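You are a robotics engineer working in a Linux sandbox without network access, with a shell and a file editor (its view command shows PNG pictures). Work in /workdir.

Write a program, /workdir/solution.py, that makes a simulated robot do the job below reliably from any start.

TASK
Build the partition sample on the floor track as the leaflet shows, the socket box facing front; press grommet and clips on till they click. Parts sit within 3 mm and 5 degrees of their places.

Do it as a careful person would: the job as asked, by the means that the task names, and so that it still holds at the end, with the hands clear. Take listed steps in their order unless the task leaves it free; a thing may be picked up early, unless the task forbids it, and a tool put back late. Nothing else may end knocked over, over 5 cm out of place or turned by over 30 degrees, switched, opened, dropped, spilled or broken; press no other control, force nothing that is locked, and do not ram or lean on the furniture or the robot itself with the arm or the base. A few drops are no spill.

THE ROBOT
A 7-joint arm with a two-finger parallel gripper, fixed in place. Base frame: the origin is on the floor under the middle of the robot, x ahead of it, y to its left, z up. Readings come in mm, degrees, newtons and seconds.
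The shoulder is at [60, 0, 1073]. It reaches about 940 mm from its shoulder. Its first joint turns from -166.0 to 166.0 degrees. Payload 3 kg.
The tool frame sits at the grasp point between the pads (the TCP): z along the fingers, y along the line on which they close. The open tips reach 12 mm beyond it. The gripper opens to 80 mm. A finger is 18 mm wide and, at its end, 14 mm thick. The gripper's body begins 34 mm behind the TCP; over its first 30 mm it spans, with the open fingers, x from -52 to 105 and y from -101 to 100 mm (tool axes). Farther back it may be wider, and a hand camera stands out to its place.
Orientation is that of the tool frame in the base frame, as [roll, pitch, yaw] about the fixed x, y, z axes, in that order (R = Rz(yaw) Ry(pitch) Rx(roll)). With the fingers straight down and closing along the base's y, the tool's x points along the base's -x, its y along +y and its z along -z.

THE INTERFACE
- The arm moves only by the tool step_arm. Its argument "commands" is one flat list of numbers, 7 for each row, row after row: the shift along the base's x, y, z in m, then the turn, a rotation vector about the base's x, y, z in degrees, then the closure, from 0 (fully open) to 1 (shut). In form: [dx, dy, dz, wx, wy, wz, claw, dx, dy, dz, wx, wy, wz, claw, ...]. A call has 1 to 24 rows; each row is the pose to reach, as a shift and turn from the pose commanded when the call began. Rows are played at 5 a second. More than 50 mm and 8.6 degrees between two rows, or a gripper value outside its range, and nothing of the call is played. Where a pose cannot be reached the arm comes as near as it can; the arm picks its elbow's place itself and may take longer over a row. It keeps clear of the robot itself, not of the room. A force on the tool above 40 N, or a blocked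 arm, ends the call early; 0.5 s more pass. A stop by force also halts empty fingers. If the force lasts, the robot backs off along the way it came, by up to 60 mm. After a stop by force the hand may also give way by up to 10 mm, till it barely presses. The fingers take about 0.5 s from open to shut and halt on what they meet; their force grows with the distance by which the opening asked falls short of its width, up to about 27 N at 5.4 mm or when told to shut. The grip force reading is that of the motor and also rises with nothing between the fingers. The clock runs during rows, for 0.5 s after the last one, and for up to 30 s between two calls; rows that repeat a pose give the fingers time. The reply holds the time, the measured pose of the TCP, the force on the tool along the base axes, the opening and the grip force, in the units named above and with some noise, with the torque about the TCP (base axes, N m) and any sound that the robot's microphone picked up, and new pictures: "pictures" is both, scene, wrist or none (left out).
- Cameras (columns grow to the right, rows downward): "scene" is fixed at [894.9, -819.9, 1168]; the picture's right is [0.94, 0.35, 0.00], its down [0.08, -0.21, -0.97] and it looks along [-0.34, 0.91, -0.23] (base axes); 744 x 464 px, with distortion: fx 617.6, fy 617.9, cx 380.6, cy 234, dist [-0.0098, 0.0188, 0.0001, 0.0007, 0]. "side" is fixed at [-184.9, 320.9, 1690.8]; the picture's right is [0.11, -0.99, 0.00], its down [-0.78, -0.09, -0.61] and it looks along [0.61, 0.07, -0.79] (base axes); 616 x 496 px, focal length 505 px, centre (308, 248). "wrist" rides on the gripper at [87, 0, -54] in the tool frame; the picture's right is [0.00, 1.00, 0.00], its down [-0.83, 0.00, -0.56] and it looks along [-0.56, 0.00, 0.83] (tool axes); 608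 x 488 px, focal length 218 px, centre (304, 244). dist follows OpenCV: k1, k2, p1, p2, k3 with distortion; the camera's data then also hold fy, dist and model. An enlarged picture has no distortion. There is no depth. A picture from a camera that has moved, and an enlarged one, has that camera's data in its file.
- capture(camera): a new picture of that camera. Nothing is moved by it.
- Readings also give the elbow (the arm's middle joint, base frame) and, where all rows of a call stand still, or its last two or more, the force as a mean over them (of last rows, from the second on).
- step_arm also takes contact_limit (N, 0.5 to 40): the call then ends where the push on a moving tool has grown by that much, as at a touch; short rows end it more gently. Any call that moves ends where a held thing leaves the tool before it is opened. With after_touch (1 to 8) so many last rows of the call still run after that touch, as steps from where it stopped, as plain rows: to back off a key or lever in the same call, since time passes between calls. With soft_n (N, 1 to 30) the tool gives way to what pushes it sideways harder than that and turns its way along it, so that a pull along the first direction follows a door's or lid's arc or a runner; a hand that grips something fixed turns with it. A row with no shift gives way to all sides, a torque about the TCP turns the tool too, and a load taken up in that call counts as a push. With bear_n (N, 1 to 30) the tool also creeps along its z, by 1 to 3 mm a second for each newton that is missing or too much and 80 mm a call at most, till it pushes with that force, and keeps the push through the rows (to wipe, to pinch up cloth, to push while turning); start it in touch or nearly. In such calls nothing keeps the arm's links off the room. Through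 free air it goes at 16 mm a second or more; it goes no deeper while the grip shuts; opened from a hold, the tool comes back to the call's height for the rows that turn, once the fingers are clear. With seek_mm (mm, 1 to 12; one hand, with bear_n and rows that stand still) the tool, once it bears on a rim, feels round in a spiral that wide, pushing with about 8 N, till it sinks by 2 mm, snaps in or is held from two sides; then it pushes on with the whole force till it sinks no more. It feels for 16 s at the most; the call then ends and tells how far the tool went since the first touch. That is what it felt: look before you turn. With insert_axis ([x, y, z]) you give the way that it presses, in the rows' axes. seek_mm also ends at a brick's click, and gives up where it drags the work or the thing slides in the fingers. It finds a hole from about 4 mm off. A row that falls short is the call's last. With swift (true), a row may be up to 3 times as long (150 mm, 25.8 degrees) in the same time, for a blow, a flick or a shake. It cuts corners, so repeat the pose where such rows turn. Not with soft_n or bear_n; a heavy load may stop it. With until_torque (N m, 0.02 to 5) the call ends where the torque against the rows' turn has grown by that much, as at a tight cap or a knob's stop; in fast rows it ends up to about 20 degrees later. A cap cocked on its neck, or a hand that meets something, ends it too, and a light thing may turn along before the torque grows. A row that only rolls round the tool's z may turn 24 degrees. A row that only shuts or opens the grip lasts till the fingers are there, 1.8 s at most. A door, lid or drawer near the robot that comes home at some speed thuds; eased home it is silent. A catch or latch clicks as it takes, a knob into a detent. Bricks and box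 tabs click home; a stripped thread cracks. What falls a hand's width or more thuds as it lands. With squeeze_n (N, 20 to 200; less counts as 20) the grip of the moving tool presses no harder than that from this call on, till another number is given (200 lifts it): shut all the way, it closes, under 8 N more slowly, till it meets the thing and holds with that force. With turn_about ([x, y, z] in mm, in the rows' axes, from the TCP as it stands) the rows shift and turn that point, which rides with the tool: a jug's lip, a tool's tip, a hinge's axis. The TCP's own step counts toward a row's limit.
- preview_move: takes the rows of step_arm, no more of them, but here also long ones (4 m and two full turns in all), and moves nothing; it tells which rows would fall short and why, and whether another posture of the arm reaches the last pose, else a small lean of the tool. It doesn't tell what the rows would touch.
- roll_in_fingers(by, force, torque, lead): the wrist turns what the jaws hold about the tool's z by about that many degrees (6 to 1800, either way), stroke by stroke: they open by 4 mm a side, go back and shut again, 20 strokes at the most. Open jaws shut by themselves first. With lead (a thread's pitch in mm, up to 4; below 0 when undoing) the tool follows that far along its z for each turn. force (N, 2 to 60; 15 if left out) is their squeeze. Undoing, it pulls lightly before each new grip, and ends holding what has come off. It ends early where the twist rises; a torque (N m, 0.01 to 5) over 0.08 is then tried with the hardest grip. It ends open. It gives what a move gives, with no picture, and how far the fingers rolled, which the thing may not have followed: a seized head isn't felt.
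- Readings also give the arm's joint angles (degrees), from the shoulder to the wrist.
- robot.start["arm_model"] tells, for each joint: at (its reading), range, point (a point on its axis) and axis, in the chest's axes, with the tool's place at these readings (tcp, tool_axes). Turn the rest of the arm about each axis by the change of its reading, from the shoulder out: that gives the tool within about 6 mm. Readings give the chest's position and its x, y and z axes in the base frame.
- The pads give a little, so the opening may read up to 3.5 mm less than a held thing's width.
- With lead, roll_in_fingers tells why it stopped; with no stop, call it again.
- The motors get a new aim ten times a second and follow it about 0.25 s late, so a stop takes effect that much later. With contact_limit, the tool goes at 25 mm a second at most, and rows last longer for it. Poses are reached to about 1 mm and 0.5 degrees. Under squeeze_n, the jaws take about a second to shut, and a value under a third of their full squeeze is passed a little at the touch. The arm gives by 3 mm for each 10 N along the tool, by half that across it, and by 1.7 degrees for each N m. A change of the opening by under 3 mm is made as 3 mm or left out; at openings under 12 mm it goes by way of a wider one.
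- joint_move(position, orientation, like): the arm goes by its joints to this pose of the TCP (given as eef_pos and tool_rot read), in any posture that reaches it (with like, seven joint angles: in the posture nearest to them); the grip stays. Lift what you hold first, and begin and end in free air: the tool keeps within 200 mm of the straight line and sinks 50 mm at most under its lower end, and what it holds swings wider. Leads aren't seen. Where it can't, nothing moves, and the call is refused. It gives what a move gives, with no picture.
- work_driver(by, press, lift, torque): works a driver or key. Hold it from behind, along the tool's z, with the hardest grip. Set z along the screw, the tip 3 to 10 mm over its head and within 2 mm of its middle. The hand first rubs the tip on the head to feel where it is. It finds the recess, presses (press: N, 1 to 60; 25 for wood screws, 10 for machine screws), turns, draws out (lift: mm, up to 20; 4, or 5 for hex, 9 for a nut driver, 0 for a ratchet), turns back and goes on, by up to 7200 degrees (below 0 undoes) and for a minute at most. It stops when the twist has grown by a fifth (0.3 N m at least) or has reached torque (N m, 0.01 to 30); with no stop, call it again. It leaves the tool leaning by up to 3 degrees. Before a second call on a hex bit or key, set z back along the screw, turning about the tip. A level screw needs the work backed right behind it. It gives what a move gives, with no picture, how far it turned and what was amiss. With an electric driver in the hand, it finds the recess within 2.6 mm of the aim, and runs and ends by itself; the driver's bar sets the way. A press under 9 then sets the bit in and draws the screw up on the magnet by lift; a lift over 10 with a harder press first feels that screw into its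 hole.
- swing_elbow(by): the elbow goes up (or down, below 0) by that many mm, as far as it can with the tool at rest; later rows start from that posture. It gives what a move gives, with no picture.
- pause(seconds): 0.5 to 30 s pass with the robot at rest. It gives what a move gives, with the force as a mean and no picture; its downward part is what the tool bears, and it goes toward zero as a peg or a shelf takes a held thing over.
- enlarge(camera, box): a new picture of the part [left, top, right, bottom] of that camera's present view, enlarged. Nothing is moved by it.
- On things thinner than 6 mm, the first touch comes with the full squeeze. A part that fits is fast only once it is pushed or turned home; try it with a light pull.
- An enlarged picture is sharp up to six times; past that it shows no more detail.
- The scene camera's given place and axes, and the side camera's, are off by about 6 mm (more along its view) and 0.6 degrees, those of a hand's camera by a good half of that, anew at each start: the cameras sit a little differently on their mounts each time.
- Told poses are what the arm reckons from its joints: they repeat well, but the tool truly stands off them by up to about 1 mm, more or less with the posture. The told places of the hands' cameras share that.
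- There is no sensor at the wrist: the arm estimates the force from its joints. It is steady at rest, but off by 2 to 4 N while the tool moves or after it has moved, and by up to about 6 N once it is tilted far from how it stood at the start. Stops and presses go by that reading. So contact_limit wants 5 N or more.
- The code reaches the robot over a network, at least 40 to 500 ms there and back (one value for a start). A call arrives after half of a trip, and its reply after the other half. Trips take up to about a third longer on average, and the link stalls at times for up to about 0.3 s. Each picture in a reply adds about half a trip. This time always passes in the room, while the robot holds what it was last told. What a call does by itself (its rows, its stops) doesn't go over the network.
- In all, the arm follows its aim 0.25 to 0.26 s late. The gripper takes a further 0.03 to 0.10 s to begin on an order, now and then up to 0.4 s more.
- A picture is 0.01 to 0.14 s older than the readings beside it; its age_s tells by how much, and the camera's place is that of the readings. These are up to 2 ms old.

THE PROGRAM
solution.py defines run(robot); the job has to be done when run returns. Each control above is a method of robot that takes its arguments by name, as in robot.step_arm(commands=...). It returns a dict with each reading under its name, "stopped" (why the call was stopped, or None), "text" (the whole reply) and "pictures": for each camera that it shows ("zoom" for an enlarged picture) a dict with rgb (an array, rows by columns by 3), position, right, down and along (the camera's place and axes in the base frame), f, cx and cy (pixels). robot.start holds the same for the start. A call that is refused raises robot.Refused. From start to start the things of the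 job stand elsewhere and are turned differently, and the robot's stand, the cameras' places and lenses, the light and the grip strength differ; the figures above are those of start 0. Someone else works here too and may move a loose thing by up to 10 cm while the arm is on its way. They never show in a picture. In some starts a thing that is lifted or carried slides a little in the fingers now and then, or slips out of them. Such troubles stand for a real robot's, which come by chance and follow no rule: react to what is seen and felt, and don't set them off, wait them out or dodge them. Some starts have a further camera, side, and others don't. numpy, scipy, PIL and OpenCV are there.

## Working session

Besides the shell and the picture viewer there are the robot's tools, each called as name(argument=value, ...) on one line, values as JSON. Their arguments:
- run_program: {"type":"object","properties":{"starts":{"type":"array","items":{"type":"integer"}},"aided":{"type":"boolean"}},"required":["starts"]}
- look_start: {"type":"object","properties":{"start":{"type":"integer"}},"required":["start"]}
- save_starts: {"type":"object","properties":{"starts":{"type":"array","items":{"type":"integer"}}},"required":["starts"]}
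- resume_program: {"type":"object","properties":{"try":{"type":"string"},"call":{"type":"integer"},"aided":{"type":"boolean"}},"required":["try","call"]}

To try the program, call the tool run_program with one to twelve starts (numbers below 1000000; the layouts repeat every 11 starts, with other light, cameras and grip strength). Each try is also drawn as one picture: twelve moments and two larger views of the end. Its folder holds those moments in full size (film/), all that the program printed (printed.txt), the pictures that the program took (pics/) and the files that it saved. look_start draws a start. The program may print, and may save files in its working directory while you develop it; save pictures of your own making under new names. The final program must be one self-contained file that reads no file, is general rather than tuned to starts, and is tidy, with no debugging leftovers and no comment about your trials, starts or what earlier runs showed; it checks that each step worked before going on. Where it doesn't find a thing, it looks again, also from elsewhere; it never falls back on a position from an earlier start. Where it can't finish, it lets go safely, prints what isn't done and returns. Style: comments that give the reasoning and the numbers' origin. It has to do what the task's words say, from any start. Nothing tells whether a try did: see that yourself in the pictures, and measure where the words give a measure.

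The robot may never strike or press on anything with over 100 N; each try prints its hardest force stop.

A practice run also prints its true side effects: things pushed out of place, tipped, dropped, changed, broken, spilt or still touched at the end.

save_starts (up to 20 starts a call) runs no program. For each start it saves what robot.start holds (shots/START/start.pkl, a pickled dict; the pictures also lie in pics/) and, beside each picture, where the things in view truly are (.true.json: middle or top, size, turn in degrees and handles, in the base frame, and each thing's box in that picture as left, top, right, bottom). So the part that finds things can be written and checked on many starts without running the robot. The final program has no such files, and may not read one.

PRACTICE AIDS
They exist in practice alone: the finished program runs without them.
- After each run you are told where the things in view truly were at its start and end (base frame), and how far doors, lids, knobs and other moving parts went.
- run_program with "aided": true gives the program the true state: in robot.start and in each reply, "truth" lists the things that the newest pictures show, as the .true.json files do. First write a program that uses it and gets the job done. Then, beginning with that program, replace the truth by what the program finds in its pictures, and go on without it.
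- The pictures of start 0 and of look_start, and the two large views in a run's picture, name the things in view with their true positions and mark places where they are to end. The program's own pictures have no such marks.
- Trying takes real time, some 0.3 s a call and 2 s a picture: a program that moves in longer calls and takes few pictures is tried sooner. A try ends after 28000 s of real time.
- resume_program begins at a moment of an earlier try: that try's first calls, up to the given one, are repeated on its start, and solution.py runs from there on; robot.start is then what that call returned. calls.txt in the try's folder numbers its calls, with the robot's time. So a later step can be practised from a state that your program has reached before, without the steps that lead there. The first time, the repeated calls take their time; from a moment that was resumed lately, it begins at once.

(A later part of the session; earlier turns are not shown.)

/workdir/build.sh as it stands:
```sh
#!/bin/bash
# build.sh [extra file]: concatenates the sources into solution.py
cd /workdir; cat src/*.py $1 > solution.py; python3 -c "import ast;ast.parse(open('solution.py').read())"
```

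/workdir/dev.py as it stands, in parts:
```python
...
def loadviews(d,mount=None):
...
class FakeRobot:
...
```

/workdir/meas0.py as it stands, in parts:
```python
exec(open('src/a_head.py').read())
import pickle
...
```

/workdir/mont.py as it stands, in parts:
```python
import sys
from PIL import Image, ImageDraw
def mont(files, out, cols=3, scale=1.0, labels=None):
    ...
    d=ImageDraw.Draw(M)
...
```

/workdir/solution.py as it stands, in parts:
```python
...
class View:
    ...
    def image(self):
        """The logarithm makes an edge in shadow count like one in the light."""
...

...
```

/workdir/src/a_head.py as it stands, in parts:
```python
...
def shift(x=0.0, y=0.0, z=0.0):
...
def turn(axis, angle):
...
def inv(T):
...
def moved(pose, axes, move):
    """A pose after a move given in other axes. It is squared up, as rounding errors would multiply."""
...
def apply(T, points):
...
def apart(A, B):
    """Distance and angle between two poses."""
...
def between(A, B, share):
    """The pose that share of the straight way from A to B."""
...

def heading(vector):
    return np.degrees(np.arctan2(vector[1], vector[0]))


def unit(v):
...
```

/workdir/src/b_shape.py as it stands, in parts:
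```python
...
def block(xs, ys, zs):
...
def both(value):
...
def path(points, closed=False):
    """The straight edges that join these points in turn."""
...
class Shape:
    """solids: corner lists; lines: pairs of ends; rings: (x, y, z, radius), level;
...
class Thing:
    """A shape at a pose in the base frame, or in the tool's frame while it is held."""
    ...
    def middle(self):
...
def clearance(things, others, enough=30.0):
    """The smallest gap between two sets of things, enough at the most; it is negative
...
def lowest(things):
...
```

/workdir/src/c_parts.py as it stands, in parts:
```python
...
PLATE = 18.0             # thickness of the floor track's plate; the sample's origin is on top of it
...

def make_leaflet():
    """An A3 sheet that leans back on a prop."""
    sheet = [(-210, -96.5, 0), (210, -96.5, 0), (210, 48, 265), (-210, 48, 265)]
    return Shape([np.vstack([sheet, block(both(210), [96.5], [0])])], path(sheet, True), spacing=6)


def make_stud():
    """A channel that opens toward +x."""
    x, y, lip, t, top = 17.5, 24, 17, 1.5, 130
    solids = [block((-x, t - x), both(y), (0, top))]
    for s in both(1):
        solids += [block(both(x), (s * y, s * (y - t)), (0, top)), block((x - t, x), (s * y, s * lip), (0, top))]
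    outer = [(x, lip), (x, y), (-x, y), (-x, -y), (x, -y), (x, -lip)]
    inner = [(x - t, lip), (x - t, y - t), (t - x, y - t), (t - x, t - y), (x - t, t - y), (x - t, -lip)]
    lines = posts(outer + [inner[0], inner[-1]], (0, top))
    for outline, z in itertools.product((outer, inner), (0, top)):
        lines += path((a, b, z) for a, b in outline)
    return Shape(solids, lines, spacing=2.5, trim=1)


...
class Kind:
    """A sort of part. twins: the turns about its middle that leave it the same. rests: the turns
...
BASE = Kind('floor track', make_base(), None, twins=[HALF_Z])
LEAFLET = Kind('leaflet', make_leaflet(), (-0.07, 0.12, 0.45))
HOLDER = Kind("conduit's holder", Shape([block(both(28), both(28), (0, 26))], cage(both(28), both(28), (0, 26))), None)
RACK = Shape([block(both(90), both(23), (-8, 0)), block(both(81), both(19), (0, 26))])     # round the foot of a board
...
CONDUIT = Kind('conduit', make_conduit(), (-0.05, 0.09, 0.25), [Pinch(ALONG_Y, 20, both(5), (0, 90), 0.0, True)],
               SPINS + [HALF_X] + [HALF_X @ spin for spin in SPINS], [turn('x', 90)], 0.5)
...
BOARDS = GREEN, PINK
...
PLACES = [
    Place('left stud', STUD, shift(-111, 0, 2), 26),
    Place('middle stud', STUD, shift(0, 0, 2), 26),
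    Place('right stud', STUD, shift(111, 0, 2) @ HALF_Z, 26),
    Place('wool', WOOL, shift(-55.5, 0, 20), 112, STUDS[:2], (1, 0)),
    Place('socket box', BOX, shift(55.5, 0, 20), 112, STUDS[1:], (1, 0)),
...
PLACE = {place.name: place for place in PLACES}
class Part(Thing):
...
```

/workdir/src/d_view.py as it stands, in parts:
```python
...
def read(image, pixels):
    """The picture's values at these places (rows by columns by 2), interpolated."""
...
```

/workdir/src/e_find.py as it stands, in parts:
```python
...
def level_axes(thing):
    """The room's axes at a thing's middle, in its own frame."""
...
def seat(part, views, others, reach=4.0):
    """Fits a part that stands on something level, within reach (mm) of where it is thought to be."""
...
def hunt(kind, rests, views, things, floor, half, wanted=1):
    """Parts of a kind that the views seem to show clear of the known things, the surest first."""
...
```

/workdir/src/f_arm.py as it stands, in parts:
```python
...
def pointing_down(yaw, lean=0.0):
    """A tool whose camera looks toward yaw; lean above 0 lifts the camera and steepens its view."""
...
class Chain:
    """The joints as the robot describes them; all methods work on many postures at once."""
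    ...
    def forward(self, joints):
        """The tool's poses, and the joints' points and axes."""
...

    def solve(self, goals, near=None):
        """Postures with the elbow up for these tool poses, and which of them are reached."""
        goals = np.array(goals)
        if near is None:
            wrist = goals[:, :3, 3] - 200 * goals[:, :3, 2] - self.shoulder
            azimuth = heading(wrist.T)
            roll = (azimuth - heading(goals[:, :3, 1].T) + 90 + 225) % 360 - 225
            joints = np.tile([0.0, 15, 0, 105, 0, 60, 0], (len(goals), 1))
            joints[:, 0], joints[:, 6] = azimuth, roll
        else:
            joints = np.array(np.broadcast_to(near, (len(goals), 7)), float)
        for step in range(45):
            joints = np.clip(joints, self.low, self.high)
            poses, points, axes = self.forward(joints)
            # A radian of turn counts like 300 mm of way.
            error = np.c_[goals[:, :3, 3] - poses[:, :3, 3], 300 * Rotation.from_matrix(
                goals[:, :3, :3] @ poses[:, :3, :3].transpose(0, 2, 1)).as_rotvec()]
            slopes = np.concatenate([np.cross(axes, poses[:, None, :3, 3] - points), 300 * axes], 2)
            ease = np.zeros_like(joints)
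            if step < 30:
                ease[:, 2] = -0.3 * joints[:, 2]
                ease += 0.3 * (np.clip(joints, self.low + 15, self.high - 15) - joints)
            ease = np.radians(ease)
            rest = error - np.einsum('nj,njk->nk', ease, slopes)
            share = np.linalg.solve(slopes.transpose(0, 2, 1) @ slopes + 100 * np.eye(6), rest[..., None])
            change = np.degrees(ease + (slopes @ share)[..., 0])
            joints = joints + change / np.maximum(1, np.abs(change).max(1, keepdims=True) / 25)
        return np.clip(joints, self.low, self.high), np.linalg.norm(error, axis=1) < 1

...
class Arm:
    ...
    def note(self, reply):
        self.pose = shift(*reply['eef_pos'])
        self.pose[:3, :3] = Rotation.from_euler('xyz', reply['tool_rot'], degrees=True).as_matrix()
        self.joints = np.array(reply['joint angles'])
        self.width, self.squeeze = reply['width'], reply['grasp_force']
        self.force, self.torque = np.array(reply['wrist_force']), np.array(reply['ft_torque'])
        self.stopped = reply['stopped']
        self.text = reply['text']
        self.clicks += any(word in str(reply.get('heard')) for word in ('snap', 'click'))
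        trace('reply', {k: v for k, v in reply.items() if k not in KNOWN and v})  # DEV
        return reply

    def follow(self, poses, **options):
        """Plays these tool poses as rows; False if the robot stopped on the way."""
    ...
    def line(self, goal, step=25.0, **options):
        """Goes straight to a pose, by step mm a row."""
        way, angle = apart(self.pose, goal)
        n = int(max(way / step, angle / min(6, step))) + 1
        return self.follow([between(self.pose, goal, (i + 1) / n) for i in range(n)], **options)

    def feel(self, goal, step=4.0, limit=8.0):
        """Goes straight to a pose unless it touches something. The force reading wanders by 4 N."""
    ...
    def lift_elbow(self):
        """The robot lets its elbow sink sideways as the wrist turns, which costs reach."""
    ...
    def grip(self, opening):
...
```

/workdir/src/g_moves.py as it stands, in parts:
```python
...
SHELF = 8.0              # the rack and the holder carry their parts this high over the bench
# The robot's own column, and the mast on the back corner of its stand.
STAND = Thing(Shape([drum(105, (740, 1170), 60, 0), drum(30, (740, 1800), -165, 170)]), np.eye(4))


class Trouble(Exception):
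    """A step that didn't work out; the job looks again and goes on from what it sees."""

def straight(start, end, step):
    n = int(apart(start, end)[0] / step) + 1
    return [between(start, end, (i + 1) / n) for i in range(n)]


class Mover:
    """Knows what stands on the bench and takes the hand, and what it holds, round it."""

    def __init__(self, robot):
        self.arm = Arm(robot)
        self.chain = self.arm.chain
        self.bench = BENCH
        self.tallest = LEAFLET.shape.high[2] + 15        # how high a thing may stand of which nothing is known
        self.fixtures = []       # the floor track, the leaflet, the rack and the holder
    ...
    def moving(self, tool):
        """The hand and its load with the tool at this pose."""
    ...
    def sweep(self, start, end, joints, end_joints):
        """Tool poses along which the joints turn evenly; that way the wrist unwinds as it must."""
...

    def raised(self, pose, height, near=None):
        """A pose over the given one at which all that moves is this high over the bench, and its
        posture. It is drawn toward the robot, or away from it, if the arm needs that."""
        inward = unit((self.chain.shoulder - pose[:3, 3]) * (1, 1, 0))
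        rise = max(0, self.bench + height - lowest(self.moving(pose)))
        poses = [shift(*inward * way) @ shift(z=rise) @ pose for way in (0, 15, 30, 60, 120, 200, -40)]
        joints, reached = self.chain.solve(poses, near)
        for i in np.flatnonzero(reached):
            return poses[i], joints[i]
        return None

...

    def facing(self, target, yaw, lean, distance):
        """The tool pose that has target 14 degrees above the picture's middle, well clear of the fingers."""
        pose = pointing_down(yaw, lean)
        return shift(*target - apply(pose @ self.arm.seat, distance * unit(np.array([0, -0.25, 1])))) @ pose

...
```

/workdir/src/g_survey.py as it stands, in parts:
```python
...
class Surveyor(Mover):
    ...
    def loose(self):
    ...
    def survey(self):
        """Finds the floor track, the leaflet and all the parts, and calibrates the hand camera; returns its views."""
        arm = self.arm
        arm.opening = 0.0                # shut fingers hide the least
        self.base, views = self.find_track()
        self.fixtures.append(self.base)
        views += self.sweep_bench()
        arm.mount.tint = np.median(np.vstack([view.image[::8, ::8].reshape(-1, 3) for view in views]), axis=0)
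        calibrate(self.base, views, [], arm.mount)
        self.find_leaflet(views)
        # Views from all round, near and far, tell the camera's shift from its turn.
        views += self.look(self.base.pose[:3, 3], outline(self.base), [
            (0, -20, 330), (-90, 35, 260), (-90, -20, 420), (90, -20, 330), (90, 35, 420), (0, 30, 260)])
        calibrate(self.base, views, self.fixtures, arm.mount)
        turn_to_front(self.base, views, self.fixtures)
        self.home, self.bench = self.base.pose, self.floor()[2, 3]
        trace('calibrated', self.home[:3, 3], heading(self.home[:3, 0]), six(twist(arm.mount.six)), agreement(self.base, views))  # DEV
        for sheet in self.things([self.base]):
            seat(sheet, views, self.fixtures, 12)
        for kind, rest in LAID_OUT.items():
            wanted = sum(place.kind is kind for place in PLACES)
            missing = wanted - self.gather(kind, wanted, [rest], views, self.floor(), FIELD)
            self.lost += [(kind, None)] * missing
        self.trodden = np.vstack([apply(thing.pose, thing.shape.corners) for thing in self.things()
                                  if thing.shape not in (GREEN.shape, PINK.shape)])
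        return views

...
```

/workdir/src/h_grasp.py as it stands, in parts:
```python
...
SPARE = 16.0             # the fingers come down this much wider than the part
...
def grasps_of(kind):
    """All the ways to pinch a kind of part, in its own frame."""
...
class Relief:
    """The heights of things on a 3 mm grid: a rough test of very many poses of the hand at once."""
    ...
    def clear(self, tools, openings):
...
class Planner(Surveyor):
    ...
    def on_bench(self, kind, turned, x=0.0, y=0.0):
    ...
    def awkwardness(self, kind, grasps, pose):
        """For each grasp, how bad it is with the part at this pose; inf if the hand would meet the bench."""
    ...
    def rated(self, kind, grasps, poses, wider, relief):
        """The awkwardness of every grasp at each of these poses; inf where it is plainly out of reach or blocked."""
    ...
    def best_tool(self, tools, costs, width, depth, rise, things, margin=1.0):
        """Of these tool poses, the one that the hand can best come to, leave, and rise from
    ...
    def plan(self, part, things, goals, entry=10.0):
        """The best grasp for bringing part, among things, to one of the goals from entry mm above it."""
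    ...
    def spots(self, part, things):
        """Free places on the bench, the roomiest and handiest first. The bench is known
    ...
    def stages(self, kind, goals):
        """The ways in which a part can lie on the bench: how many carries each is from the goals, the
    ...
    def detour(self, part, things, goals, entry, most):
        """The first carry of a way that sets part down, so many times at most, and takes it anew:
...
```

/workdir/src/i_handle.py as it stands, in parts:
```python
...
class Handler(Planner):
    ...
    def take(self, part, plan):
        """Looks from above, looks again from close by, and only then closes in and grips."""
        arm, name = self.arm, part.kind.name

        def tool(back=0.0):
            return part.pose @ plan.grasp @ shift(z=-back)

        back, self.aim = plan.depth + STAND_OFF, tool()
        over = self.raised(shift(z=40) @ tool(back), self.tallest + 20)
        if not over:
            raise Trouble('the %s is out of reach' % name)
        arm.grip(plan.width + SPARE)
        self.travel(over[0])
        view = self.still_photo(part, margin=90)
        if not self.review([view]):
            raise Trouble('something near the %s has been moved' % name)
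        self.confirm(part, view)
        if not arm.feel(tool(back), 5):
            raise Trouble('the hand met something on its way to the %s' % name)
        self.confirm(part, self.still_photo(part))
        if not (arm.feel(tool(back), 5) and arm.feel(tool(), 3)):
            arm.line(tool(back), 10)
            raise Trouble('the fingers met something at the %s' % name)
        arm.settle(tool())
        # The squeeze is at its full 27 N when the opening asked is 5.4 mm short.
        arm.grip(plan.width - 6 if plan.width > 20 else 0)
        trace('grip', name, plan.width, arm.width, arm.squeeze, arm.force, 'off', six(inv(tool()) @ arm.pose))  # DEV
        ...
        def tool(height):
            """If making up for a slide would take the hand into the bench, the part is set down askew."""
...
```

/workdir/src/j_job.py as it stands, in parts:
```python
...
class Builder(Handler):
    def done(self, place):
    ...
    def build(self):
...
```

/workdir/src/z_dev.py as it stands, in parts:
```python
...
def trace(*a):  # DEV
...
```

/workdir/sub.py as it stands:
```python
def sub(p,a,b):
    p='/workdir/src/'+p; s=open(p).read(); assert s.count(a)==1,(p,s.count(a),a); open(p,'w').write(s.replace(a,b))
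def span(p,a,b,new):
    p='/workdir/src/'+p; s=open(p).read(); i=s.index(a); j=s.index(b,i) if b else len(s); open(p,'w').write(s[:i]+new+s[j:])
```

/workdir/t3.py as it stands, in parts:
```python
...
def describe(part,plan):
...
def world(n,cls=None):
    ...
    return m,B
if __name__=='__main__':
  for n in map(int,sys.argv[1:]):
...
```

```bash
cd /workdir && python3 - <<'E'
from sub import *
span('c_parts.py','def make_leaflet():','def make_stud():','''def make_leaflet():
    """An A3 sheet that leans back."""
    sheet = np.array([(-210, -96.5, 0), (210, -96.5, 0), (210, 48, 265), (-210, 48, 265)])
    return Shape([np.vstack([sheet, sheet + (0, 2, 0)])], path(sheet, True), spacing=6)


''')
sub('c_parts.py',"HOLDER = Kind(","PROP = Shape([np.vstack([LEAFLET.shape.corners, block(both(210), [96.5], [0])])])           # the room behind it\nHOLDER = Kind(")
sub('g_survey.py',"""            seat(sheet, views, self.fixtures, 12)
""","""            seat(sheet, views, self.fixtures, 12)
            self.fixtures.append(Thing(PROP, sheet.pose))
""")
E
cat > t22.py <<'E'
from dev import *
import sys
for d,B in (('014_start29',(480.3,100.2,757.4,-90)),):
    V=loadviews(d); mount=V[20].mount
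    for v in V: v.mount=mount
    floor=shift(*B[:3])@turn('z',B[3])@shift(z=-PLATE); base=Part(BASE,floor@shift(z=PLATE))
    f=hunt(LEAFLET,[np.eye(4)],V[:9],[base],floor,(660,450),3)
    print([(p.pose[:3,3],heading(p.pose[:3,0])) for p in f])
E
python3 t22.py
cat > sim.py <<'E'
"""Kinematic stand-in for the robot: checks plans and ways without pictures."""
from t3 import *
import dev
class Kin:
    Refused=Exception
    def __init__(s,n):
        s.start=FakeRobot(n).start; s.chain=Chain(s.start); s.chain.low=s.chain.low-8; s.chain.high=s.chain.high+8
        s.pose=shift(*s.start['eef_pos']); s.pose[:3,:3]=Rotation.from_euler('xyz',s.start['tool_rot'],degrees=True).as_matrix()
        s.joints=np.array(s.start['joint angles']); s.width=80; s.block=0; s.rows=0
    def reply(s,text=''):
        return {'eef_pos':s.pose[:3,3].copy(),'tool_rot':Rotation.from_matrix(s.pose[:3,:3]).as_euler('xyz',degrees=True),'joint angles':s.joints,'width':s.width,'grasp_force':0,'wrist_force':[0,0,0],'ft_torque':[0,0,0],'stopped':None,'text':text}
    def step_arm(s,commands,**k):
        rows=np.array(commands).reshape(-1,7); P=[]
        for r in rows:
            p=shift(*s.pose[:3,3]+1000*r[:3]); p[:3,:3]=Rotation.from_rotvec(r[3:6],degrees=True).as_matrix()@s.pose[:3,:3]; P.append(p)
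        s.rows+=len(P); text=''
        for p in P[3::4]+P[-1:]:
            if max(apart(p,s.pose))<1e-3: continue
            j,ok=s.chain.solve([p],s.joints); s.joints=j[0]
            if ok[0]: s.pose=p
            else: s.pose=s.chain.forward(j)[0][0]; text='out of reach'
        s.width=max(s.block,80*(1-rows[-1,6]))
        return s.reply(text)
    def pause(s,**k): return s.reply()
    def swing_elbow(s,**k): return s.reply()
LOG=[]
dev.trace=lambda *a: LOG.append(a)
class Sim(Builder):
    def still_photo(s,*a,**k): return None
    def review(s,v): return True
    def confirm(s,*a): pass
    def check_hold(s,v): pass
    def refit(s,*a): pass
    def measure(s,name): s.built[name].pose=s.base.pose@PLACE[name].pose
    def survey(s): return []
    def feel_height(s,v): pass
    def take(s,part,plan):
        s.arm.robot.block=plan.width-.5; s.takes.append((part.kind.name,describe(part,plan))); Builder.take(s,part,plan)
    def let_go(s,lies): s.arm.robot.block=0; Builder.let_go(s,lies)
    def press(s,name,*a): Builder.press(s,name,40,1); s.clicked.add(name)
dev.seat=lambda *a,**k: None
dev.print=lambda *a,**k: LOG.append(a)
def sim_world(n):
    import t3
    keep=t3.FakeRobot; t3.FakeRobot=Kin
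    m,B=world(n,Sim); t3.FakeRobot=keep
    m.takes=[]; m.fixtures.append(Thing(PROP,m.fixtures[1].pose)); m.arm.opening=0
    return m,B
def finish(m,B,upto):
    for place in PLACES:
        if place.name==upto: break
        ps=[q for q in m.loose() if q.kind is place.kind]
        p=min(ps,key=lambda q:np.linalg.norm(q.middle-m.chain.shoulder))
        if p.kind in BOARDS: m.slots.append(p.pose)
        p.pose=B@place.pose; m.built[place.name]=p; m.clicked.add(place.name)
def one_step(m,name):
    keep=dev.PLACES; dev.PLACES=[PLACE[name]]
    try: m.build()
    finally: dev.PLACES=keep
    return m.done(PLACE[name])
def troubles(): return [str(a[1]) for a in LOG if a[0]=='TROUBLE']
if __name__=='__main__':
    for n in map(int,sys.argv[1:]):
        m,B=sim_world(n); LOG.clear(); t=time.time(); m.build()
        print(n,all(map(m.done,PLACES)),len(m.takes),'takes',m.arm.robot.rows,'rows %.0fs'%(time.time()-t),troubles())
        for k in m.takes:
            if float(k[1].split()[1])>7: print('    ',*k)
E
(timeout 560 python3 sim.py 0 2 4 6 8 10 > v/s0.txt 2>&1 &); timeout 560 python3 sim.py 1 3 5 7 9; sleep 15; cat v/s0.txt
```

```text
[]
1 True 17 takes 2474 rows 113s []
     clip cost 15.0 w 4 d 10 at [-17.4  42.5  10.6] tilt 30/48 camz -0.50 r 456
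     clip cost 15.5 w 4 d 10 at [-17.4 -42.5  10.6] tilt 30/48 camz -0.50 r 396
3 True 14 takes 1966 rows 41s []
     box cost 7.1 w 28 d 10 at [ 1.4  0.8 87.9] tilt 10/10 camz -0.17 r 814
     clip cost 16.1 w 4 d 10 at [-18.   42.5  11. ] tilt 35/43 camz -0.57 r 654
     clip cost 15.3 w 4 d 10 at [-17.4  42.5  10.6] tilt 30/48 camz -0.50 r 534
5 True 14 takes 2175 rows 45s []
     clip cost 16.6 w 4 d 10 at [-18.   42.5  11. ] tilt 35/43 camz -0.57 r 439
     clip cost 15.6 w 4 d 10 at [-17.4  42.5  10.6] tilt 30/48 camz -0.50 r 645
7 True 15 takes 2174 rows 64s []
     clip cost 15.0 w 4 d 10 at [-17.4 -42.5  10.6] tilt 30/48 camz -0.50 r 536
     clip cost 15.3 w 4 d 10 at [-17.4  42.5  10.6] tilt 30/48 camz -0.50 r 459
9 False 23 takes 1795 rows 73s ['the clip is out of reach', 'the clip is out of reach', 'the clip is out of reach', 'the clip is out of reach', 'the clip is out of reach', 'the clip is out of reach', 'the clip is out of reach', 'the clip is out of reach', 'the clip is out of reach', 'the clip is out of reach']
     clip cost 15.0 w 4 d 10 at [-17.4  42.5  10.6] tilt 30/48 camz -0.50 r 740
     clip cost 16.4 w 4 d 10 at [-17.4  42.5  10.6] tilt 30/48 camz -0.50 r 427
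     clip cost 24.4 w 4 d 10 at [-17.4  42.5  10.6] tilt 30/48 camz -0.50 r 427
     clip cost 31.9 w 4 d 10 at [-18.   42.5  11. ] tilt 35/43 camz -0.57 r 427
     clip cost 39.9 w 4 d 10 at [-17.4  42.5  10.6] tilt 30/48 camz -0.50 r 427
     clip cost 47.4 w 4 d 10 at [-18.   42.5  11. ] tilt 35/43 camz -0.57 r 427
     clip cost 55.4 w 4 d 10 at [-17.4  42.5  10.6] tilt 30/48 camz -0.50 r 427
     clip cost 62.9 w 4 d 10 at [-18.   42.5  11. ] tilt 35/43 camz -0.57 r 427
     clip cost 70.9 w 4 d 10 at [-17.4  42.5  10.6] tilt 30/48 camz -0.50 r 427
     clip cost 78.4 w 4 d 10 at [-18.   42.5  11. ] tilt 35/43 camz -0.57 r 427
     clip cost 86.4 w 4 d 10 at [-17.4  42.5  10.6] tilt 30/48 camz -0.50 r 427
0 True 14 takes 2015 rows 47s []
     clip cost 15.8 w 4 d 10 at [-17.4  42.5  10.6] tilt 30/48 camz -0.50 r 388
     clip cost 15.2 w 4 d 10 at [-17.4 -42.5  10.6] tilt 30/48 camz -0.50 r 641
2 True 14 takes 2051 rows 39s []
     stud cost 8.9 w 35 d 16 at [  0.  -23.3 125.8] tilt 25/25 camz 0.42 r 881
     clip cost 15.9 w 4 d 10 at [-17.4  42.5  10.6] tilt 30/48 camz -0.50 r 518
     clip cost 14.9 w 4 d 10 at [-17.4 -42.5  10.6] tilt 30/48 camz -0.50 r 640
4 True 16 takes 2150 rows 54s []
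     pink board cost 15.5 w 12 d 22 at [ 71.4   0.  128.5] tilt 25/25 camz 0.42 r 834
     clip cost 15.4 w 4 d 10 at [-17.4  42.5  10.6] tilt 30/48 camz -0.50 r 586
     clip cost 15.1 w 4 d 10 at [-17.4  42.5  10.6] tilt 30/48 camz -0.50 r 562
6 False 13 takes 395 rows 25s ['the wool is out of reach', 'the wool is out of reach', 'the wool is out of reach', 'the wool is out of reach', 'the wool is out of reach', 'the wool is out of reach', 'the wool is out of reach', 'the wool is out of reach', 'the wool is out of reach', 'the wool is out of reach']
     wool cost 13.0 w 46 d 22 at [-12.7   0.   95. ] tilt 0/0 camz 0.00 r 672
     wool cost 21.0 w 46 d 22 at [-12.7   0.   95. ] tilt 0/0 camz 0.00 r 672
     wool cost 29.0 w 46 d 22 at [-12.7   0.   95. ] tilt 0/0 camz 0.00 r 672
     wool cost 37.0 w 46 d 22 at [-12.7   0.   95. ] tilt 0/0 camz 0.00 r 672
     wool cost 45.0 w 46 d 22 at [-12.7   0.   95. ] tilt 0/0 camz 0.00 r 672
     wool cost 53.0 w 46 d 22 at [-12.7   0.   95. ] tilt 0/0 camz 0.00 r 672
     wool cost 61.0 w 46 d 22 at [-12.7   0.   95. ] tilt 0/0 camz 0.00 r 672
     wool cost 69.0 w 46 d 22 at [-12.7   0.   95. ] tilt 0/0 camz 0.00 r 672
     wool cost 77.0 w 46 d 22 at [-12.7   0.   95. ] tilt 0/0 camz 0.00 r 672
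8 True 14 takes 2072 rows 43s []
     clip cost 14.9 w 4 d 10 at [-17.4 -42.5  10.6] tilt 30/48 camz -0.50 r 589
     clip cost 15.5 w 4 d 10 at [-17.4 -42.5  10.6] tilt 30/48 camz -0.50 r 582
10 True 15 takes 2068 rows 61s []
     clip cost 15.3 w 4 d 10 at [-17.4  42.5  10.6] tilt 30/48 camz -0.50 r 607
     clip cost 15.7 w 4 d 10 at [-17.4  42.5  10.6] tilt 30/48 camz -0.50 r 694
```

```bash
cd /workdir && python3 - <<'E'
from sub import *
sub('f_arm.py','''    def solve(self, goals, near=None):
        """Postures with the elbow up for these tool poses, and which of them are reached."""
        goals = np.array(goals)
''','''    def solve(self, goals, near=None, leeway=0.0):
        """Postures with the elbow up for these tool poses, and which of them are reached.
        leeway: how many degrees of the room at the stops may be used."""
        goals, low, high = np.array(goals), self.low - leeway, self.high + leeway
''')
sub('f_arm.py','joints = np.clip(joints, self.low, self.high)\n            poses','joints = np.clip(joints, low, high)\n            poses')
sub('f_arm.py','return np.clip(joints, self.low, self.high), np','return np.clip(joints, low, high), np')
span('g_moves.py','    def raised(self','    def facing(self','''    def ascent(self, pose, height, near=None, step=20.0):
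        """The way from a pose up till all that moves is this high over the bench, and the posture at its
        top. It leads straight up as far as the arm can; then it veers, turns or rights the tool as needed."""
        inward, place = unit((self.chain.shoulder - pose[:3, 3]) * (1, 1, 0)), shift(*pose[:3, 3])
        upright = place @ pointing_down(heading(pose[:3, 1]) - 90)
        turns = [pose, between(pose, upright, 0.5), upright] + [place @ turn('z', a) @ inv(place) @ pose for a in both(25)]
        turns = [shift(z=max(0, self.bench + height - lowest(self.moving(turned)))) @ turned for turned in turns]
        tops = [shift(*inward * way) @ turned for turned in turns for way in (0, 15, 30, 60, 120, 200, -40)]
        knees = [between(pose, tops[0], share) for share in np.linspace(1, 0, 8)]
        joints, reached = self.chain.solve(tops + knees, near, LEEWAY)
        for i in np.flatnonzero(reached[:len(tops)]):
            knee = knees[np.argmax(np.r_[reached[len(tops):-1], True])]
            return [pose] + straight(pose, knee, step) + straight(knee, tops[i], step), joints[i]
        return None

    def way(self, goal, joints, height):
        """Up to a height, across, and down: the room that it leaves and its three legs."""
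        arm = self.arm
        start = self.ascent(arm.pose, height, arm.joints) if height else ([arm.pose], arm.joints)
        end = self.ascent(goal, height, joints) if height else ([goal], joints)
        if not start or not end:
            return -1, None
        up, down = start[0][1:], end[0][-2::-1]
        across, postures = self.sweep(start[0][-1], end[0][-1], start[1], end[1])
        things = self.things() + [STAND]
        if any(clearance(self.moving(pose), things, 2) < 0 for pose in up + down[:-1]):
            return -1, None
        return self.room(across, postures), (up, across, down)

    def travel(self, goal):
        """Takes the tool to a pose in free air by the lowest way that is clear. Where the
        robot can't follow that way, it goes on by another one."""
        arm = self.arm
        joints, reached = self.chain.solve([goal], leeway=LEEWAY)
        heights = [0, 165, 215, 290, 370] if reached[0] else []
        for _ in range(3):
            best = -1, None, None
            for height in heights:
                room, legs = self.way(goal, joints[0], height)
                if room > best[0] + 2:
                    best = room, legs, height
                if room >= 24:
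                    break
            if best[0] < 3:
                break
            up, across, down = best[1]
            heights.remove(best[2])
            if arm.follow(up + across):
                arm.lift_elbow()
                if down or apart(arm.pose, goal)[0] > 1.5:
                    arm.follow(down or [goal])
            trace('travel', len(up), len(across), len(down), 'room %.0f' % best[0], arm.joints)  # DEV
            if arm.stopped:
                raise Trouble('the arm was stopped on its way')
            if max(apart(arm.pose, goal)) < 4:
                return
        raise Trouble('there is no way to a pose')

    def rise(self, height):
        """Goes up till all that moves is this high over the bench, or as far as the arm can."""
        arm = self.arm
        way = self.bench + height - lowest(self.moving(arm.pose))
        if way > 1:
            up = self.ascent(arm.pose, height, arm.joints, 12)
            arm.follow(up[0][1:] if up else straight(arm.pose, shift(z=way) @ arm.pose, 12))

''')
span('g_moves.py','def straight(','class Mover','''class_placeholder''')
sub('g_moves.py','class_placeholder','')
sub('g_moves.py',"STAND = Thing(","LEEWAY = 5.0             # degrees by which a move may come nearer to the joints' stops than a plan\nSTAND = Thing(")
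s=open('/workdir/src/g_moves.py').read()
s=s.replace("# The robot's own column, and the mast on the back corner of its stand.\nLEEWAY = 5.0             # degrees by which a move may come nearer to the joints' stops than a plan\n","LEEWAY = 5.0             # degrees by which a move may come nearer to the joints' stops than a plan\n# The robot's own column, and the mast on the back corner of its stand.\n")
open('/workdir/src/g_moves.py','w').write(s)
sub('a_head.py','def heading(','''def straight(start, end, step):
    """Poses that lead straight to end, step mm and as many degrees (6 at the most) apart; none if it is there."""
    way, angle = apart(start, end)
    n = int(np.ceil(max(way / step, angle / min(6, step)) - 1e-3))
    return [between(start, end, (i + 1) / n) for i in range(n)]


def heading(''')
sub('f_arm.py','''        way, angle = apart(self.pose, goal)
        n = int(max(way / step, angle / min(6, step))) + 1
        return self.follow([between(self.pose, goal, (i + 1) / n) for i in range(n)], **options)
''','''        return self.follow(straight(self.pose, goal, step), **options)
''')
sub('i_handle.py','''        over = self.raised(shift(z=40) @ tool(back), self.tallest + 20)
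        if not over:
            raise Trouble('the %s is out of reach' % name)
        arm.grip(plan.width + SPARE)
        self.travel(over[0])
''','''        arm.grip(plan.width + SPARE)
        height = max(self.tallest + 20, lowest(self.moving(tool(back))) - self.bench + 40)
        up = self.ascent(tool(back), height, step=5)
        if not up:
            raise Trouble('the %s is out of reach' % name)
        self.travel(up[0][-1])
''')
sub('i_handle.py','''        if not arm.feel(tool(back), 5):
            raise Trouble('the hand met''','''        if not arm.follow([shift(*tool(back)[:3, 3] - up[0][0][:3, 3]) @ pose for pose in up[0][::-1]], contact_limit=8):
            raise Trouble('the hand met''')
E
sed -n 1,25p src/g_moves.py
cat >> sim.py <<'E'
E
cat > scen.py <<'E'
"""Random troubles in the kinematic stand-in: python3 scen.py moved|dropped seed count [kinds]"""
from sim import *
mode,seed,count=sys.argv[1],int(sys.argv[2]),int(sys.argv[3])
def scenario(mode,seed,kinds=()):
    rng=np.random.default_rng(seed)
    n=seed%11; m,B=sim_world(n)
    opts=[p for p in PLACES if p.kind not in BOARDS and (mode=='dropped' or p.kind is not CONDUIT) and (not kinds or p.kind.name.split()[0] in kinds)]
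    place=opts[rng.integers(len(opts))]; finish(m,B,place.name)
    ps=[p for p in m.loose() if p.kind is place.kind]
    for p in ps[1:]: m.fixtures.append(Thing(p.shape,p.pose)); m.parts.remove(p)
    p=ps[0]; old=p.pose
    for k in range(200):
        if mode=='moved':
            d=rng.uniform(30,100); a=rng.uniform(0,7); p.pose=shift(d*np.cos(a),d*np.sin(a))@old
            p.pose=moved(p.pose,level_axes(p),turn('z',rng.uniform(-45,45)))
        else:
            xy=old[:2,3]+rng.uniform()*((B@place.pose)[:2,3]-old[:2,3])+rng.normal(0,40,2)
            p.pose=m.on_bench(p.kind,turn('z',rng.uniform(0,360))@p.kind.lies[rng.integers(len(p.kind.lies))] if rng.uniform()<.5 else turn('z',rng.uniform(0,360))@p.kind.rests[rng.integers(len(p.kind.rests))],*xy)
        if clearance([p],m.things([p]),5)>2 and np.hypot(*(p.middle-m.chain.shoulder)[:2])>250: break
    return m,B,place,p
if __name__=='__main__':
  for s in range(seed,seed+count):
    m,B,place,p=scenario(mode,s,sys.argv[4:]); LOG.clear(); t=time.time(); where=apply(inv(B),p.middle).round(); up=p.pose[2,:3].round(1); r=np.hypot(*(p.middle-m.chain.shoulder)[:2]); gap=clearance([p],m.things([p]),99)
    dev.PATIENCE=4
    ok=one_step(m,place.name)
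    if not ok or troubles() or time.time()-t>40: print(s,'L%d'%(s%11),place.name,'OK' if ok else 'FAIL',where[:2],'up',up,'r %.0f gap %.0f'%(r,gap),len(m.takes),'takes %.0fs'%(time.time()-t),troubles(),flush=True)
  print('done',seed,count)
E
(timeout 570 python3 scen.py moved 100 60 > v/s0.txt 2>&1 &); timeout 570 python3 scen.py dropped 200 40;  cat v/s0.txt
```

```text
# ---------------------------------------------------------------------------
# Moving about the bench without touching anything.
# ---------------------------------------------------------------------------

BENCH = 740.0            # a workbench's usual height; it is measured with the floor track
SHELF = 8.0              # the rack and the holder carry their parts this high over the bench
LEEWAY = 5.0             # degrees by which a move may come nearer to the joints' stops than a plan
# The robot's own column, and the mast on the back corner of its stand.
STAND = Thing(Shape([drum(105, (740, 1170), 60, 0), drum(30, (740, 1800), -165, 170)]), np.eye(4))


class Trouble(Exception):
    """A step that didn't work out; the job looks again and goes on from what it sees."""


class Mover:
    """Knows what stands on the bench and takes the hand, and what it holds, round it."""

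    def __init__(self, robot):
        self.arm = Arm(robot)
        self.chain = self.arm.chain
        self.bench = BENCH
        self.tallest = LEAFLET.shape.high[2] + 15        # how high a thing may stand of which nothing is known
        self.fixtures = []       # the floor track, the leaflet, the rack and the holder
        self.parts = []
205 L7 head track FAIL [  -3. -156.] up [ 0.  0. -1.] r 284 gap 13 0 takes 4s ['there was no way to take the head track', 'there was no way to take the head track', 'there was no way to take the head track', 'there was no way to take the head track']
207 L9 middle stud FAIL [-208.  155.] up [-1.  0.  0.] r 776 gap 8 0 takes 33s ['there was no way to take the stud', 'there was no way to take the stud', 'there was no way to take the stud', 'there was no way to take the stud']
211 L2 middle stud FAIL [ 31. 140.] up [-1.  0.  0.] r 732 gap 16 4 takes 125s ['there was no way to take the stud', 'there was no way to take the stud', 'there was no way to take the stud', 'there was no way to take the stud']
216 L7 right clip FAIL [74. 92.] up [-0.  0. -1.] r 513 gap 3 5 takes 27s ['the hand met something on its way to the clip', 'the hand met something on its way to the clip', 'the hand met something on its way to the clip', 'the hand met something on its way to the clip']
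218 L9 head track FAIL [  84. -207.] up [0. 1. 0.] r 335 gap 75 1 takes 3s ['there was no way to take the head track', 'there was no way to take the head track', 'there was no way to take the head track', 'there was no way to take the head track']
222 L2 socket box FAIL [133. 127.] up [0. 1. 0.] r 715 gap 5 0 takes 123s ['there was no way to take the box', 'there was no way to take the box', 'there was no way to take the box', 'there was no way to take the box']
101 L2 right stud FAIL [-360.  241.] up [0. 0. 1.] r 952 gap 65 0 takes 13s ['there was no way to take the stud', 'there was no way to take the stud', 'there was no way to take the stud', 'there was no way to take the stud']
122 L1 left clip FAIL [144. 172.] up [-1.  0.  0.] r 778 gap 26 0 takes 102s ['there was no way to take the clip', 'there was no way to take the clip', 'there was no way to take the clip', 'there was no way to take the clip']
126 L5 right stud FAIL [-237.  252.] up [0. 0. 1.] r 871 gap 56 0 takes 59s ['there was no way to take the stud', 'there was no way to take the stud', 'there was no way to take the stud', 'there was no way to take the stud']
133 L1 socket box OK [332. 149.] up [0. 0. 1.] r 857 gap 49 2 takes 45s []
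done 100 60
```

```bash
cd /workdir && pgrep -af "scen.py|sim.py"; grep -n "def ascent\|def straight\|LEEWAY\|PROP\|raised" src/*.py; ./build.sh && cmp solution.py good_014.py; cat > t22.py <<'E'
from dev import *
for d,B in (('014_start29',(480.3,100.2,757.4,-90)),):
    V=loadviews(d); mount=V[20].mount
    for v in V: v.mount=mount
    mount.tint=np.median(np.vstack([view.image[::8, ::8].reshape(-1, 3) for view in V[:7]]), axis=0)
    floor=shift(*B[:3])@turn('z',B[3])@shift(z=-PLATE); base=Part(BASE,floor@shift(z=PLATE))
    f=hunt(LEAFLET,[np.eye(4)],V[:9],[base],floor,(660,450),3)
    print([(p.pose[:3,3],heading(p.pose[:3,0])) for p in f])
E
python3 t22.py
```

```text
src/a_head.py:70:def straight(start, end, step):
src/c_parts.py:134:PROP = Shape([np.vstack([LEAFLET.shape.corners, block(both(210), [96.5], [0])])])           # the room behind it
src/g_moves.py:7:LEEWAY = 5.0             # degrees by which a move may come nearer to the joints' stops than a plan
src/g_moves.py:66:    def ascent(self, pose, height, near=None, step=20.0):
src/g_moves.py:75:        joints, reached = self.chain.solve(tops + knees, near, LEEWAY)
src/g_moves.py:99:        joints, reached = self.chain.solve([goal], leeway=LEEWAY)
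src/g_survey.py:94:            self.fixtures.append(Thing(PROP, sheet.pose))
solution.py good_014.py differ: byte 1761, line 70
[(array([814.57,  65.56, 744.44]), np.float64(-85.49379005101169))]
 [644.32  89.19 871.95] like 0.32
hunt leaflet 0.34 [641.05 126.32 872.51] like 0.35
hunt leaflet 0.33 [638.92 156.53 872.24] like 0.32
hunt leaflet 0.33 [638.12 167.52 872.24] like 0.35
hunt leaflet 0.32 [303.93 252.85 872.64] like 0.31
hunt leaflet 0.29 [634.88 205.23 872.51] like 0.26
hunt leaflet 0.29 [624.33 131.12 872.02] like 0.34
hunt leaflet 0.25 [624.2  182.04 871.79] like 0.37
hunt leaflet 0.23 [622.02 160.4  871.96] like 0.34
hunt leaflet 0.16 [459.95 124.37 871.54] like 0.17
```

```bash
cd /workdir && cat > why.py <<'E'
import sys
args=sys.argv[1:]; sys.argv=['x','moved','0','0']
from scen import *
def plan_view(m,p,size=420):
    c=p.middle[:2]; k=size/900
    im=np.full((size,size,3),255,np.uint8)
    def px(q): return np.int32(np.c_[size/2-(q[:,1]-c[1])*k,size/2-(q[:,0]-c[0])*k])
    for t in m.things()+[STAND]:
        for s in t.shape.solids: cv2.polylines(im,[cv2.convexHull(px(apply(t.pose,s)))],True,(255,0,0) if t is p else (0,0,0),1)
    return im
ims=[]
for a in args:
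    mode,s=('moved' if a[0]=='m' else 'dropped'),int(a[1:])
    m,B,place,p=scenario(mode,s); ims.append(plan_view(m,p)); cv2.putText(ims[-1],a+' '+place.name,(5,15),0,.5,(0,0,255))
    kind=p.kind; g=grasps_of(kind); things=m.things([p]); rel=Relief(things,m.bench)
    starts=p.pose@np.array(kind.twins)
    aw=np.array([m.awkwardness(kind,g,q) for q in starts]); tk=m.rated(kind,g,starts,SPARE,rel)
    idx=np.argwhere(tk<np.inf); rng=np.random.default_rng(0); idx=idx[rng.permutation(len(idx))[:300]]
    ok=0;reach=0
    if len(idx):
        tools=np.array([starts[i]@g.pose[j] for i,j in idx]); r=m.chain.solve(tools)[1]; reach=r.sum()
        for (i,j),tool in list(zip(idx[r],tools[r]))[:60]:
            ok+=m.best_tool(tool[None],np.zeros(1),min(80,g.width[j]+SPARE),g.depth[j],35,things)[1] is not None
    print(a,place.name,'grasps',aw.size,'bench-ok',(aw<np.inf).sum(),'relief-ok',(tk<np.inf).sum(),'reach %d/%d'%(reach,len(idx)),'clear %d/%d'%(ok,min(60,reach)),'spots',len(m.spots(p,things)),'stages',[(c,r[2,:3].round(1).tolist()) for c,r,_ in m.stages(kind,m.goals(place))])
while len(ims)%3: ims.append(ims[0]*0)
cv2.imwrite('v/a.png',cv2.cvtColor(np.vstack([np.hstack(ims[k:k+3]) for k in range(0,len(ims),3)]),cv2.COLOR_RGB2BGR))
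E
python3 why.py m101 m122 m126 d205 d207 d211 d216 d218 d222
```

```text
m101 right stud grasps 56416 bench-ok 16496 relief-ok 0 reach 0/0 clear 0/0 spots 2 stages [(1, [0.0, -1.0, -0.0]), (1, [0.0, 1.0, 0.0]), (1, [1.0, 0.0, 0.0]), (1, [-1.0, 0.0, 0.0]), (1, [0.0, 0.0, -1.0]), (1, [0.0, 0.0, 1.0])]
m122 left clip grasps 62840 bench-ok 8716 relief-ok 2800 reach 239/300 clear 0/60 spots 2 stages [(1, [0.0, 0.0, 1.0]), (2, [1.0, 0.0, 0.0]), (2, [-1.0, 0.0, 0.0]), (3, [-0.0, 0.0, -1.0])]
m126 right stud grasps 56416 bench-ok 16496 relief-ok 300 reach 118/300 clear 3/60 spots 2 stages [(1, [0.0, -1.0, -0.0]), (1, [0.0, 1.0, 0.0]), (1, [1.0, 0.0, 0.0]), (1, [-1.0, 0.0, 0.0]), (1, [0.0, 0.0, -1.0]), (1, [0.0, 0.0, 1.0])]
d205 head track grasps 16108 bench-ok 3596 relief-ok 2576 reach 101/300 clear 20/60 spots 0 stages [(1, [0.0, 0.0, 1.0])]
d207 middle stud grasps 56416 bench-ok 8044 relief-ok 798 reach 300/300 clear 24/60 spots 1 stages [(1, [0.0, -1.0, -0.0]), (1, [0.0, 1.0, 0.0]), (1, [1.0, 0.0, 0.0]), (1, [-1.0, 0.0, 0.0]), (1, [0.0, 0.0, -1.0]), (1, [0.0, 0.0, 1.0])]
d211 middle stud grasps 56416 bench-ok 8044 relief-ok 324 reach 181/300 clear 29/60 spots 1 stages [(1, [0.0, -1.0, -0.0]), (1, [0.0, 1.0, 0.0]), (1, [1.0, 0.0, 0.0]), (1, [-1.0, 0.0, 0.0]), (1, [0.0, 0.0, -1.0]), (1, [0.0, 0.0, 1.0])]
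d216 right clip grasps 62840 bench-ok 15008 relief-ok 3398 reach 300/300 clear 31/60 spots 2 stages [(1, [0.0, 0.0, 1.0]), (2, [1.0, 0.0, 0.0]), (2, [-1.0, 0.0, 0.0]), (3, [-0.0, 0.0, -1.0])]
d218 head track grasps 16108 bench-ok 2744 relief-ok 2744 reach 221/300 clear 48/60 spots 0 stages [(1, [0.0, 0.0, 1.0])]
d222 socket box grasps 22436 bench-ok 4505 relief-ok 1404 reach 296/300 clear 23/60 spots 2 stages [(1, [1.0, 0.0, 0.0]), (1, [-1.0, 0.0, 0.0]), (1, [0.0, -1.0, 0.0]), (1, [0.0, 1.0, 0.0]), (1, [0.0, 0.0, 1.0])]
```

View /workdir/v/a.png

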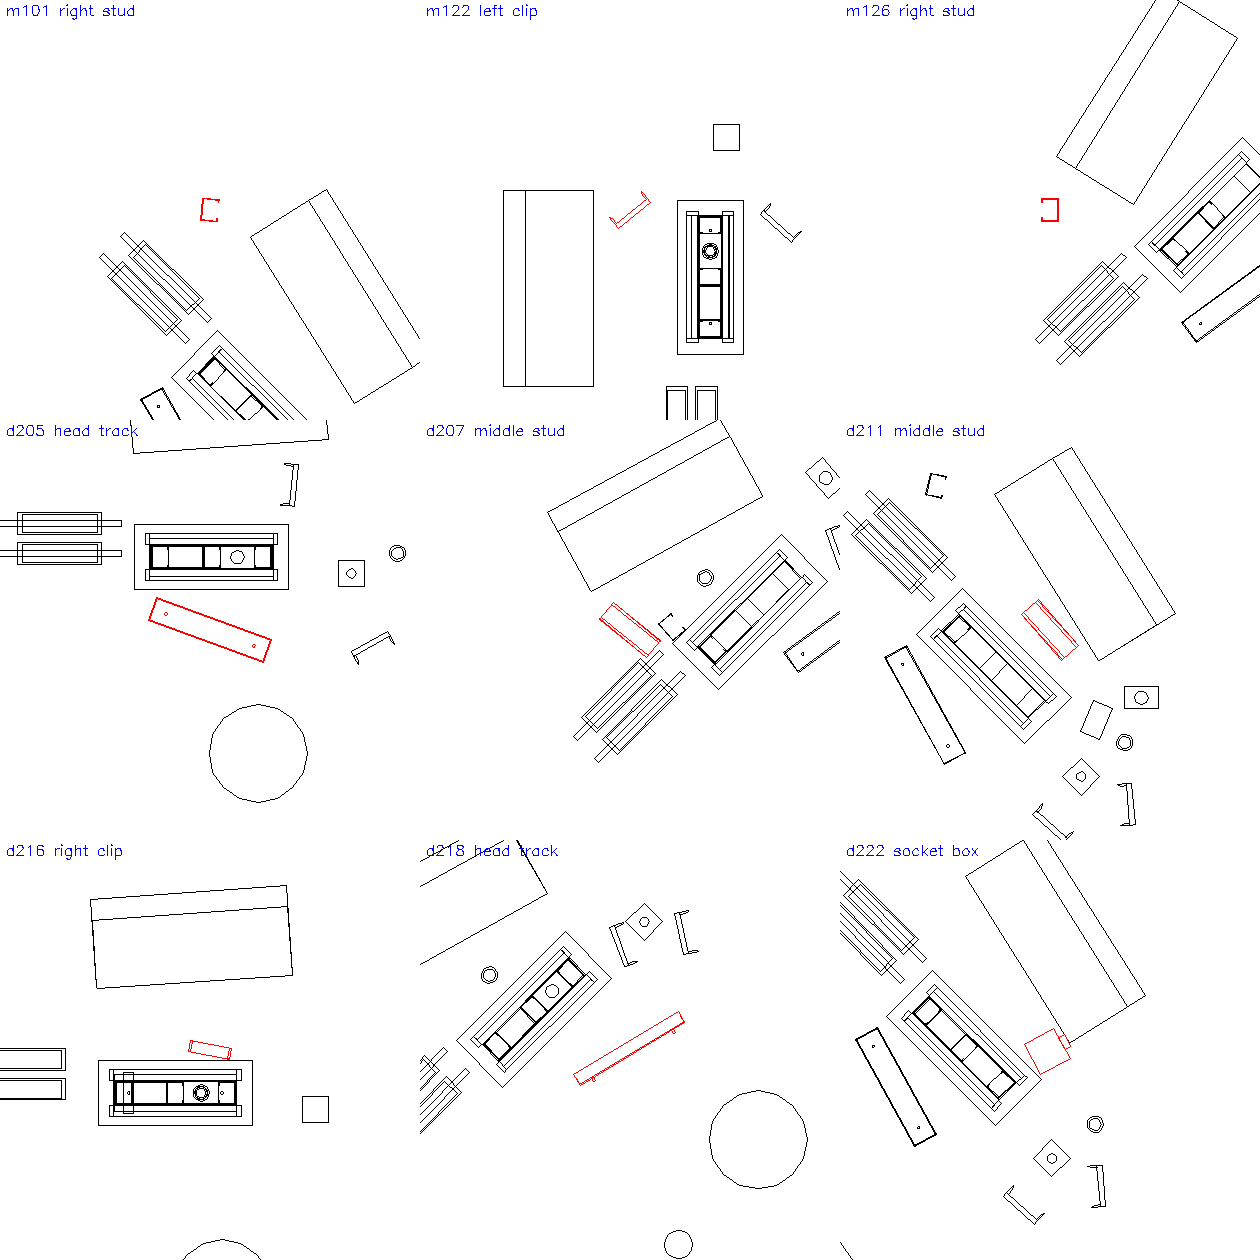

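```bash
cd /workdir && cat > why2.py <<'E'
import sys
args=sys.argv[1:]; sys.argv=['x','moved','0','0']
from scen import *
for a in args:
    mode,s=('moved' if a[0]=='m' else 'dropped'),int(a[1:])
    m,B,place,p=scenario(mode,s); things=m.things([p]); kind=p.kind
    print('==',a,place.name,[ (apply(inv(B),(*q,750))[:2].round(), round(np.hypot(q[0]-60,q[1]))) for q in m.spots(p,things)])
    old=m.plan; bt=m.best_tool; N=collections.Counter()
    def best_tool(tools,costs,w,d,rise,things,*k):
        r=bt(tools,costs,w,d,rise,things,*k); N['take' if rise==35 else 'put',r[1] is not None]+=1; return r
    def plan(part,things,goals,*k):
        N.clear(); t=time.time(); r=old(part,things,goals,*k); print('   plan','here' if part is p else 'there',len(goals),describe(part,r) if r else None,dict(N),'%.1fs'%(time.time()-t)); return r
    m.plan=plan; m.best_tool=best_tool
    m.plan(p,things,m.goals(place),place.entry)
    m.detour(p,things,m.goals(place),place.entry,1)
E
python3 why2.py m126 d207 d211 d222
```

```text
== m126 right stud [(array([-307., -108.]), 565), (array([-378., -122.]), 595)]
   plan here 2 None {('take', False): 85} 3.7s
   plan here 24 None {('take', False): 43} 1.0s
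   plan here 24 None {('take', False): 42} 1.0s
   plan here 24 None {} 0.1s
   plan here 24 None {} 0.1s
   plan here 24 None {('take', False): 43} 1.0s
   plan here 24 None {('take', False): 42} 0.9s
== d207 middle stud [(array([-249.,  187.]), 823)]
   plan here 2 None {} 0.1s
   plan here 12 None {} 0.1s
   plan here 12 None {} 0.1s
   plan here 12 None {} 0.1s
   plan here 12 None {('take', False): 82} 1.7s
   plan here 12 None {} 0.1s
   plan here 12 None {} 0.1s
== d211 middle stud [(array([-260., -116.]), 598)]
   plan here 2 None {('take', False): 20} 0.5s
   plan here 12 None {} 0.1s
   plan here 12 None {} 0.1s
   plan here 12 None {} 0.1s
   plan here 12 cost 10.4 w 48 d 10 at [-22.2   0.   11.5] tilt 15/15 camz 0.26 r 742 {('take', False): 35, ('take', True): 5, ('put', True): 5} 1.0s
   plan there 2 None {('take', False): 82, ('take', True): 28, ('put', False): 28} 2.8s
   plan here 11 cost 10.4 w 48 d 10 at [-22.2   0.   11.5] tilt 15/15 camz 0.26 r 742 {('take', False): 35, ('take', True): 5, ('put', True): 5} 1.1s
   plan there 2 None {('take', False): 82, ('take', True): 28, ('put', False): 28} 2.7s
   plan here 10 cost 10.4 w 48 d 10 at [-22.2   0.   11.5] tilt 15/15 camz 0.26 r 742 {('take', False): 35, ('take', True): 5, ('put', True): 5} 1.0s
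   plan there 2 None {('take', True): 70, ('put', False): 70, ('take', False): 40} 3.7s
   plan here 9 cost 10.4 w 48 d 10 at [-22.2   0.   11.5] tilt 15/15 camz 0.26 r 742 {('take', False): 35, ('take', True): 5, ('put', True): 5} 1.0s
   plan there 2 None {('take', False): 82, ('take', True): 28, ('put', False): 28} 2.7s
   plan here 12 None {('take', False): 23} 0.5s
   plan here 12 None {('take', False): 18} 0.4s
== d222 socket box [(array([-246., -102.]), 601), (array([ 192., -144.]), 451)]
   plan here 1 None {} 1.4s
   plan here 24 None {} 0.1s
   plan here 24 None {} 0.1s
   plan here 24 None {} 0.1s
   plan here 24 cost 5.1 w 74 d 22 at [ 0.  15.9 46.6] tilt 15/15 camz 0.26 r 719 {('take', False): 34, ('take', True): 6, ('put', True): 6} 1.2s
   plan there 1 None {('take', False): 36, ('take', True): 2, ('put', False): 2} 0.9s
   plan here 23 cost 5.1 w 74 d 22 at [ 0.  15.9 46.6] tilt 15/15 camz 0.26 r 719 {('take', False): 34, ('take', True): 6, ('put', True): 6} 1.2s
   plan there 1 None {('take', False): 51} 1.0s
   plan here 22 cost 5.1 w 74 d 22 at [ 0.  15.9 46.6] tilt 15/15 camz 0.26 r 719 {('take', False): 34, ('take', True): 6, ('put', True): 6} 1.2s
   plan there 1 None {('take', False): 44, ('take', True): 21, ('put', False): 21} 1.9s
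   plan here 21 cost 5.1 w 74 d 22 at [ 0.  15.9 46.6] tilt 15/15 camz 0.26 r 719 {('take', False): 34, ('take', True): 6, ('put', True): 6} 1.2s
   plan there 1 None {('take', False): 4} 0.2s
   plan here 24 None {} 0.1s
```

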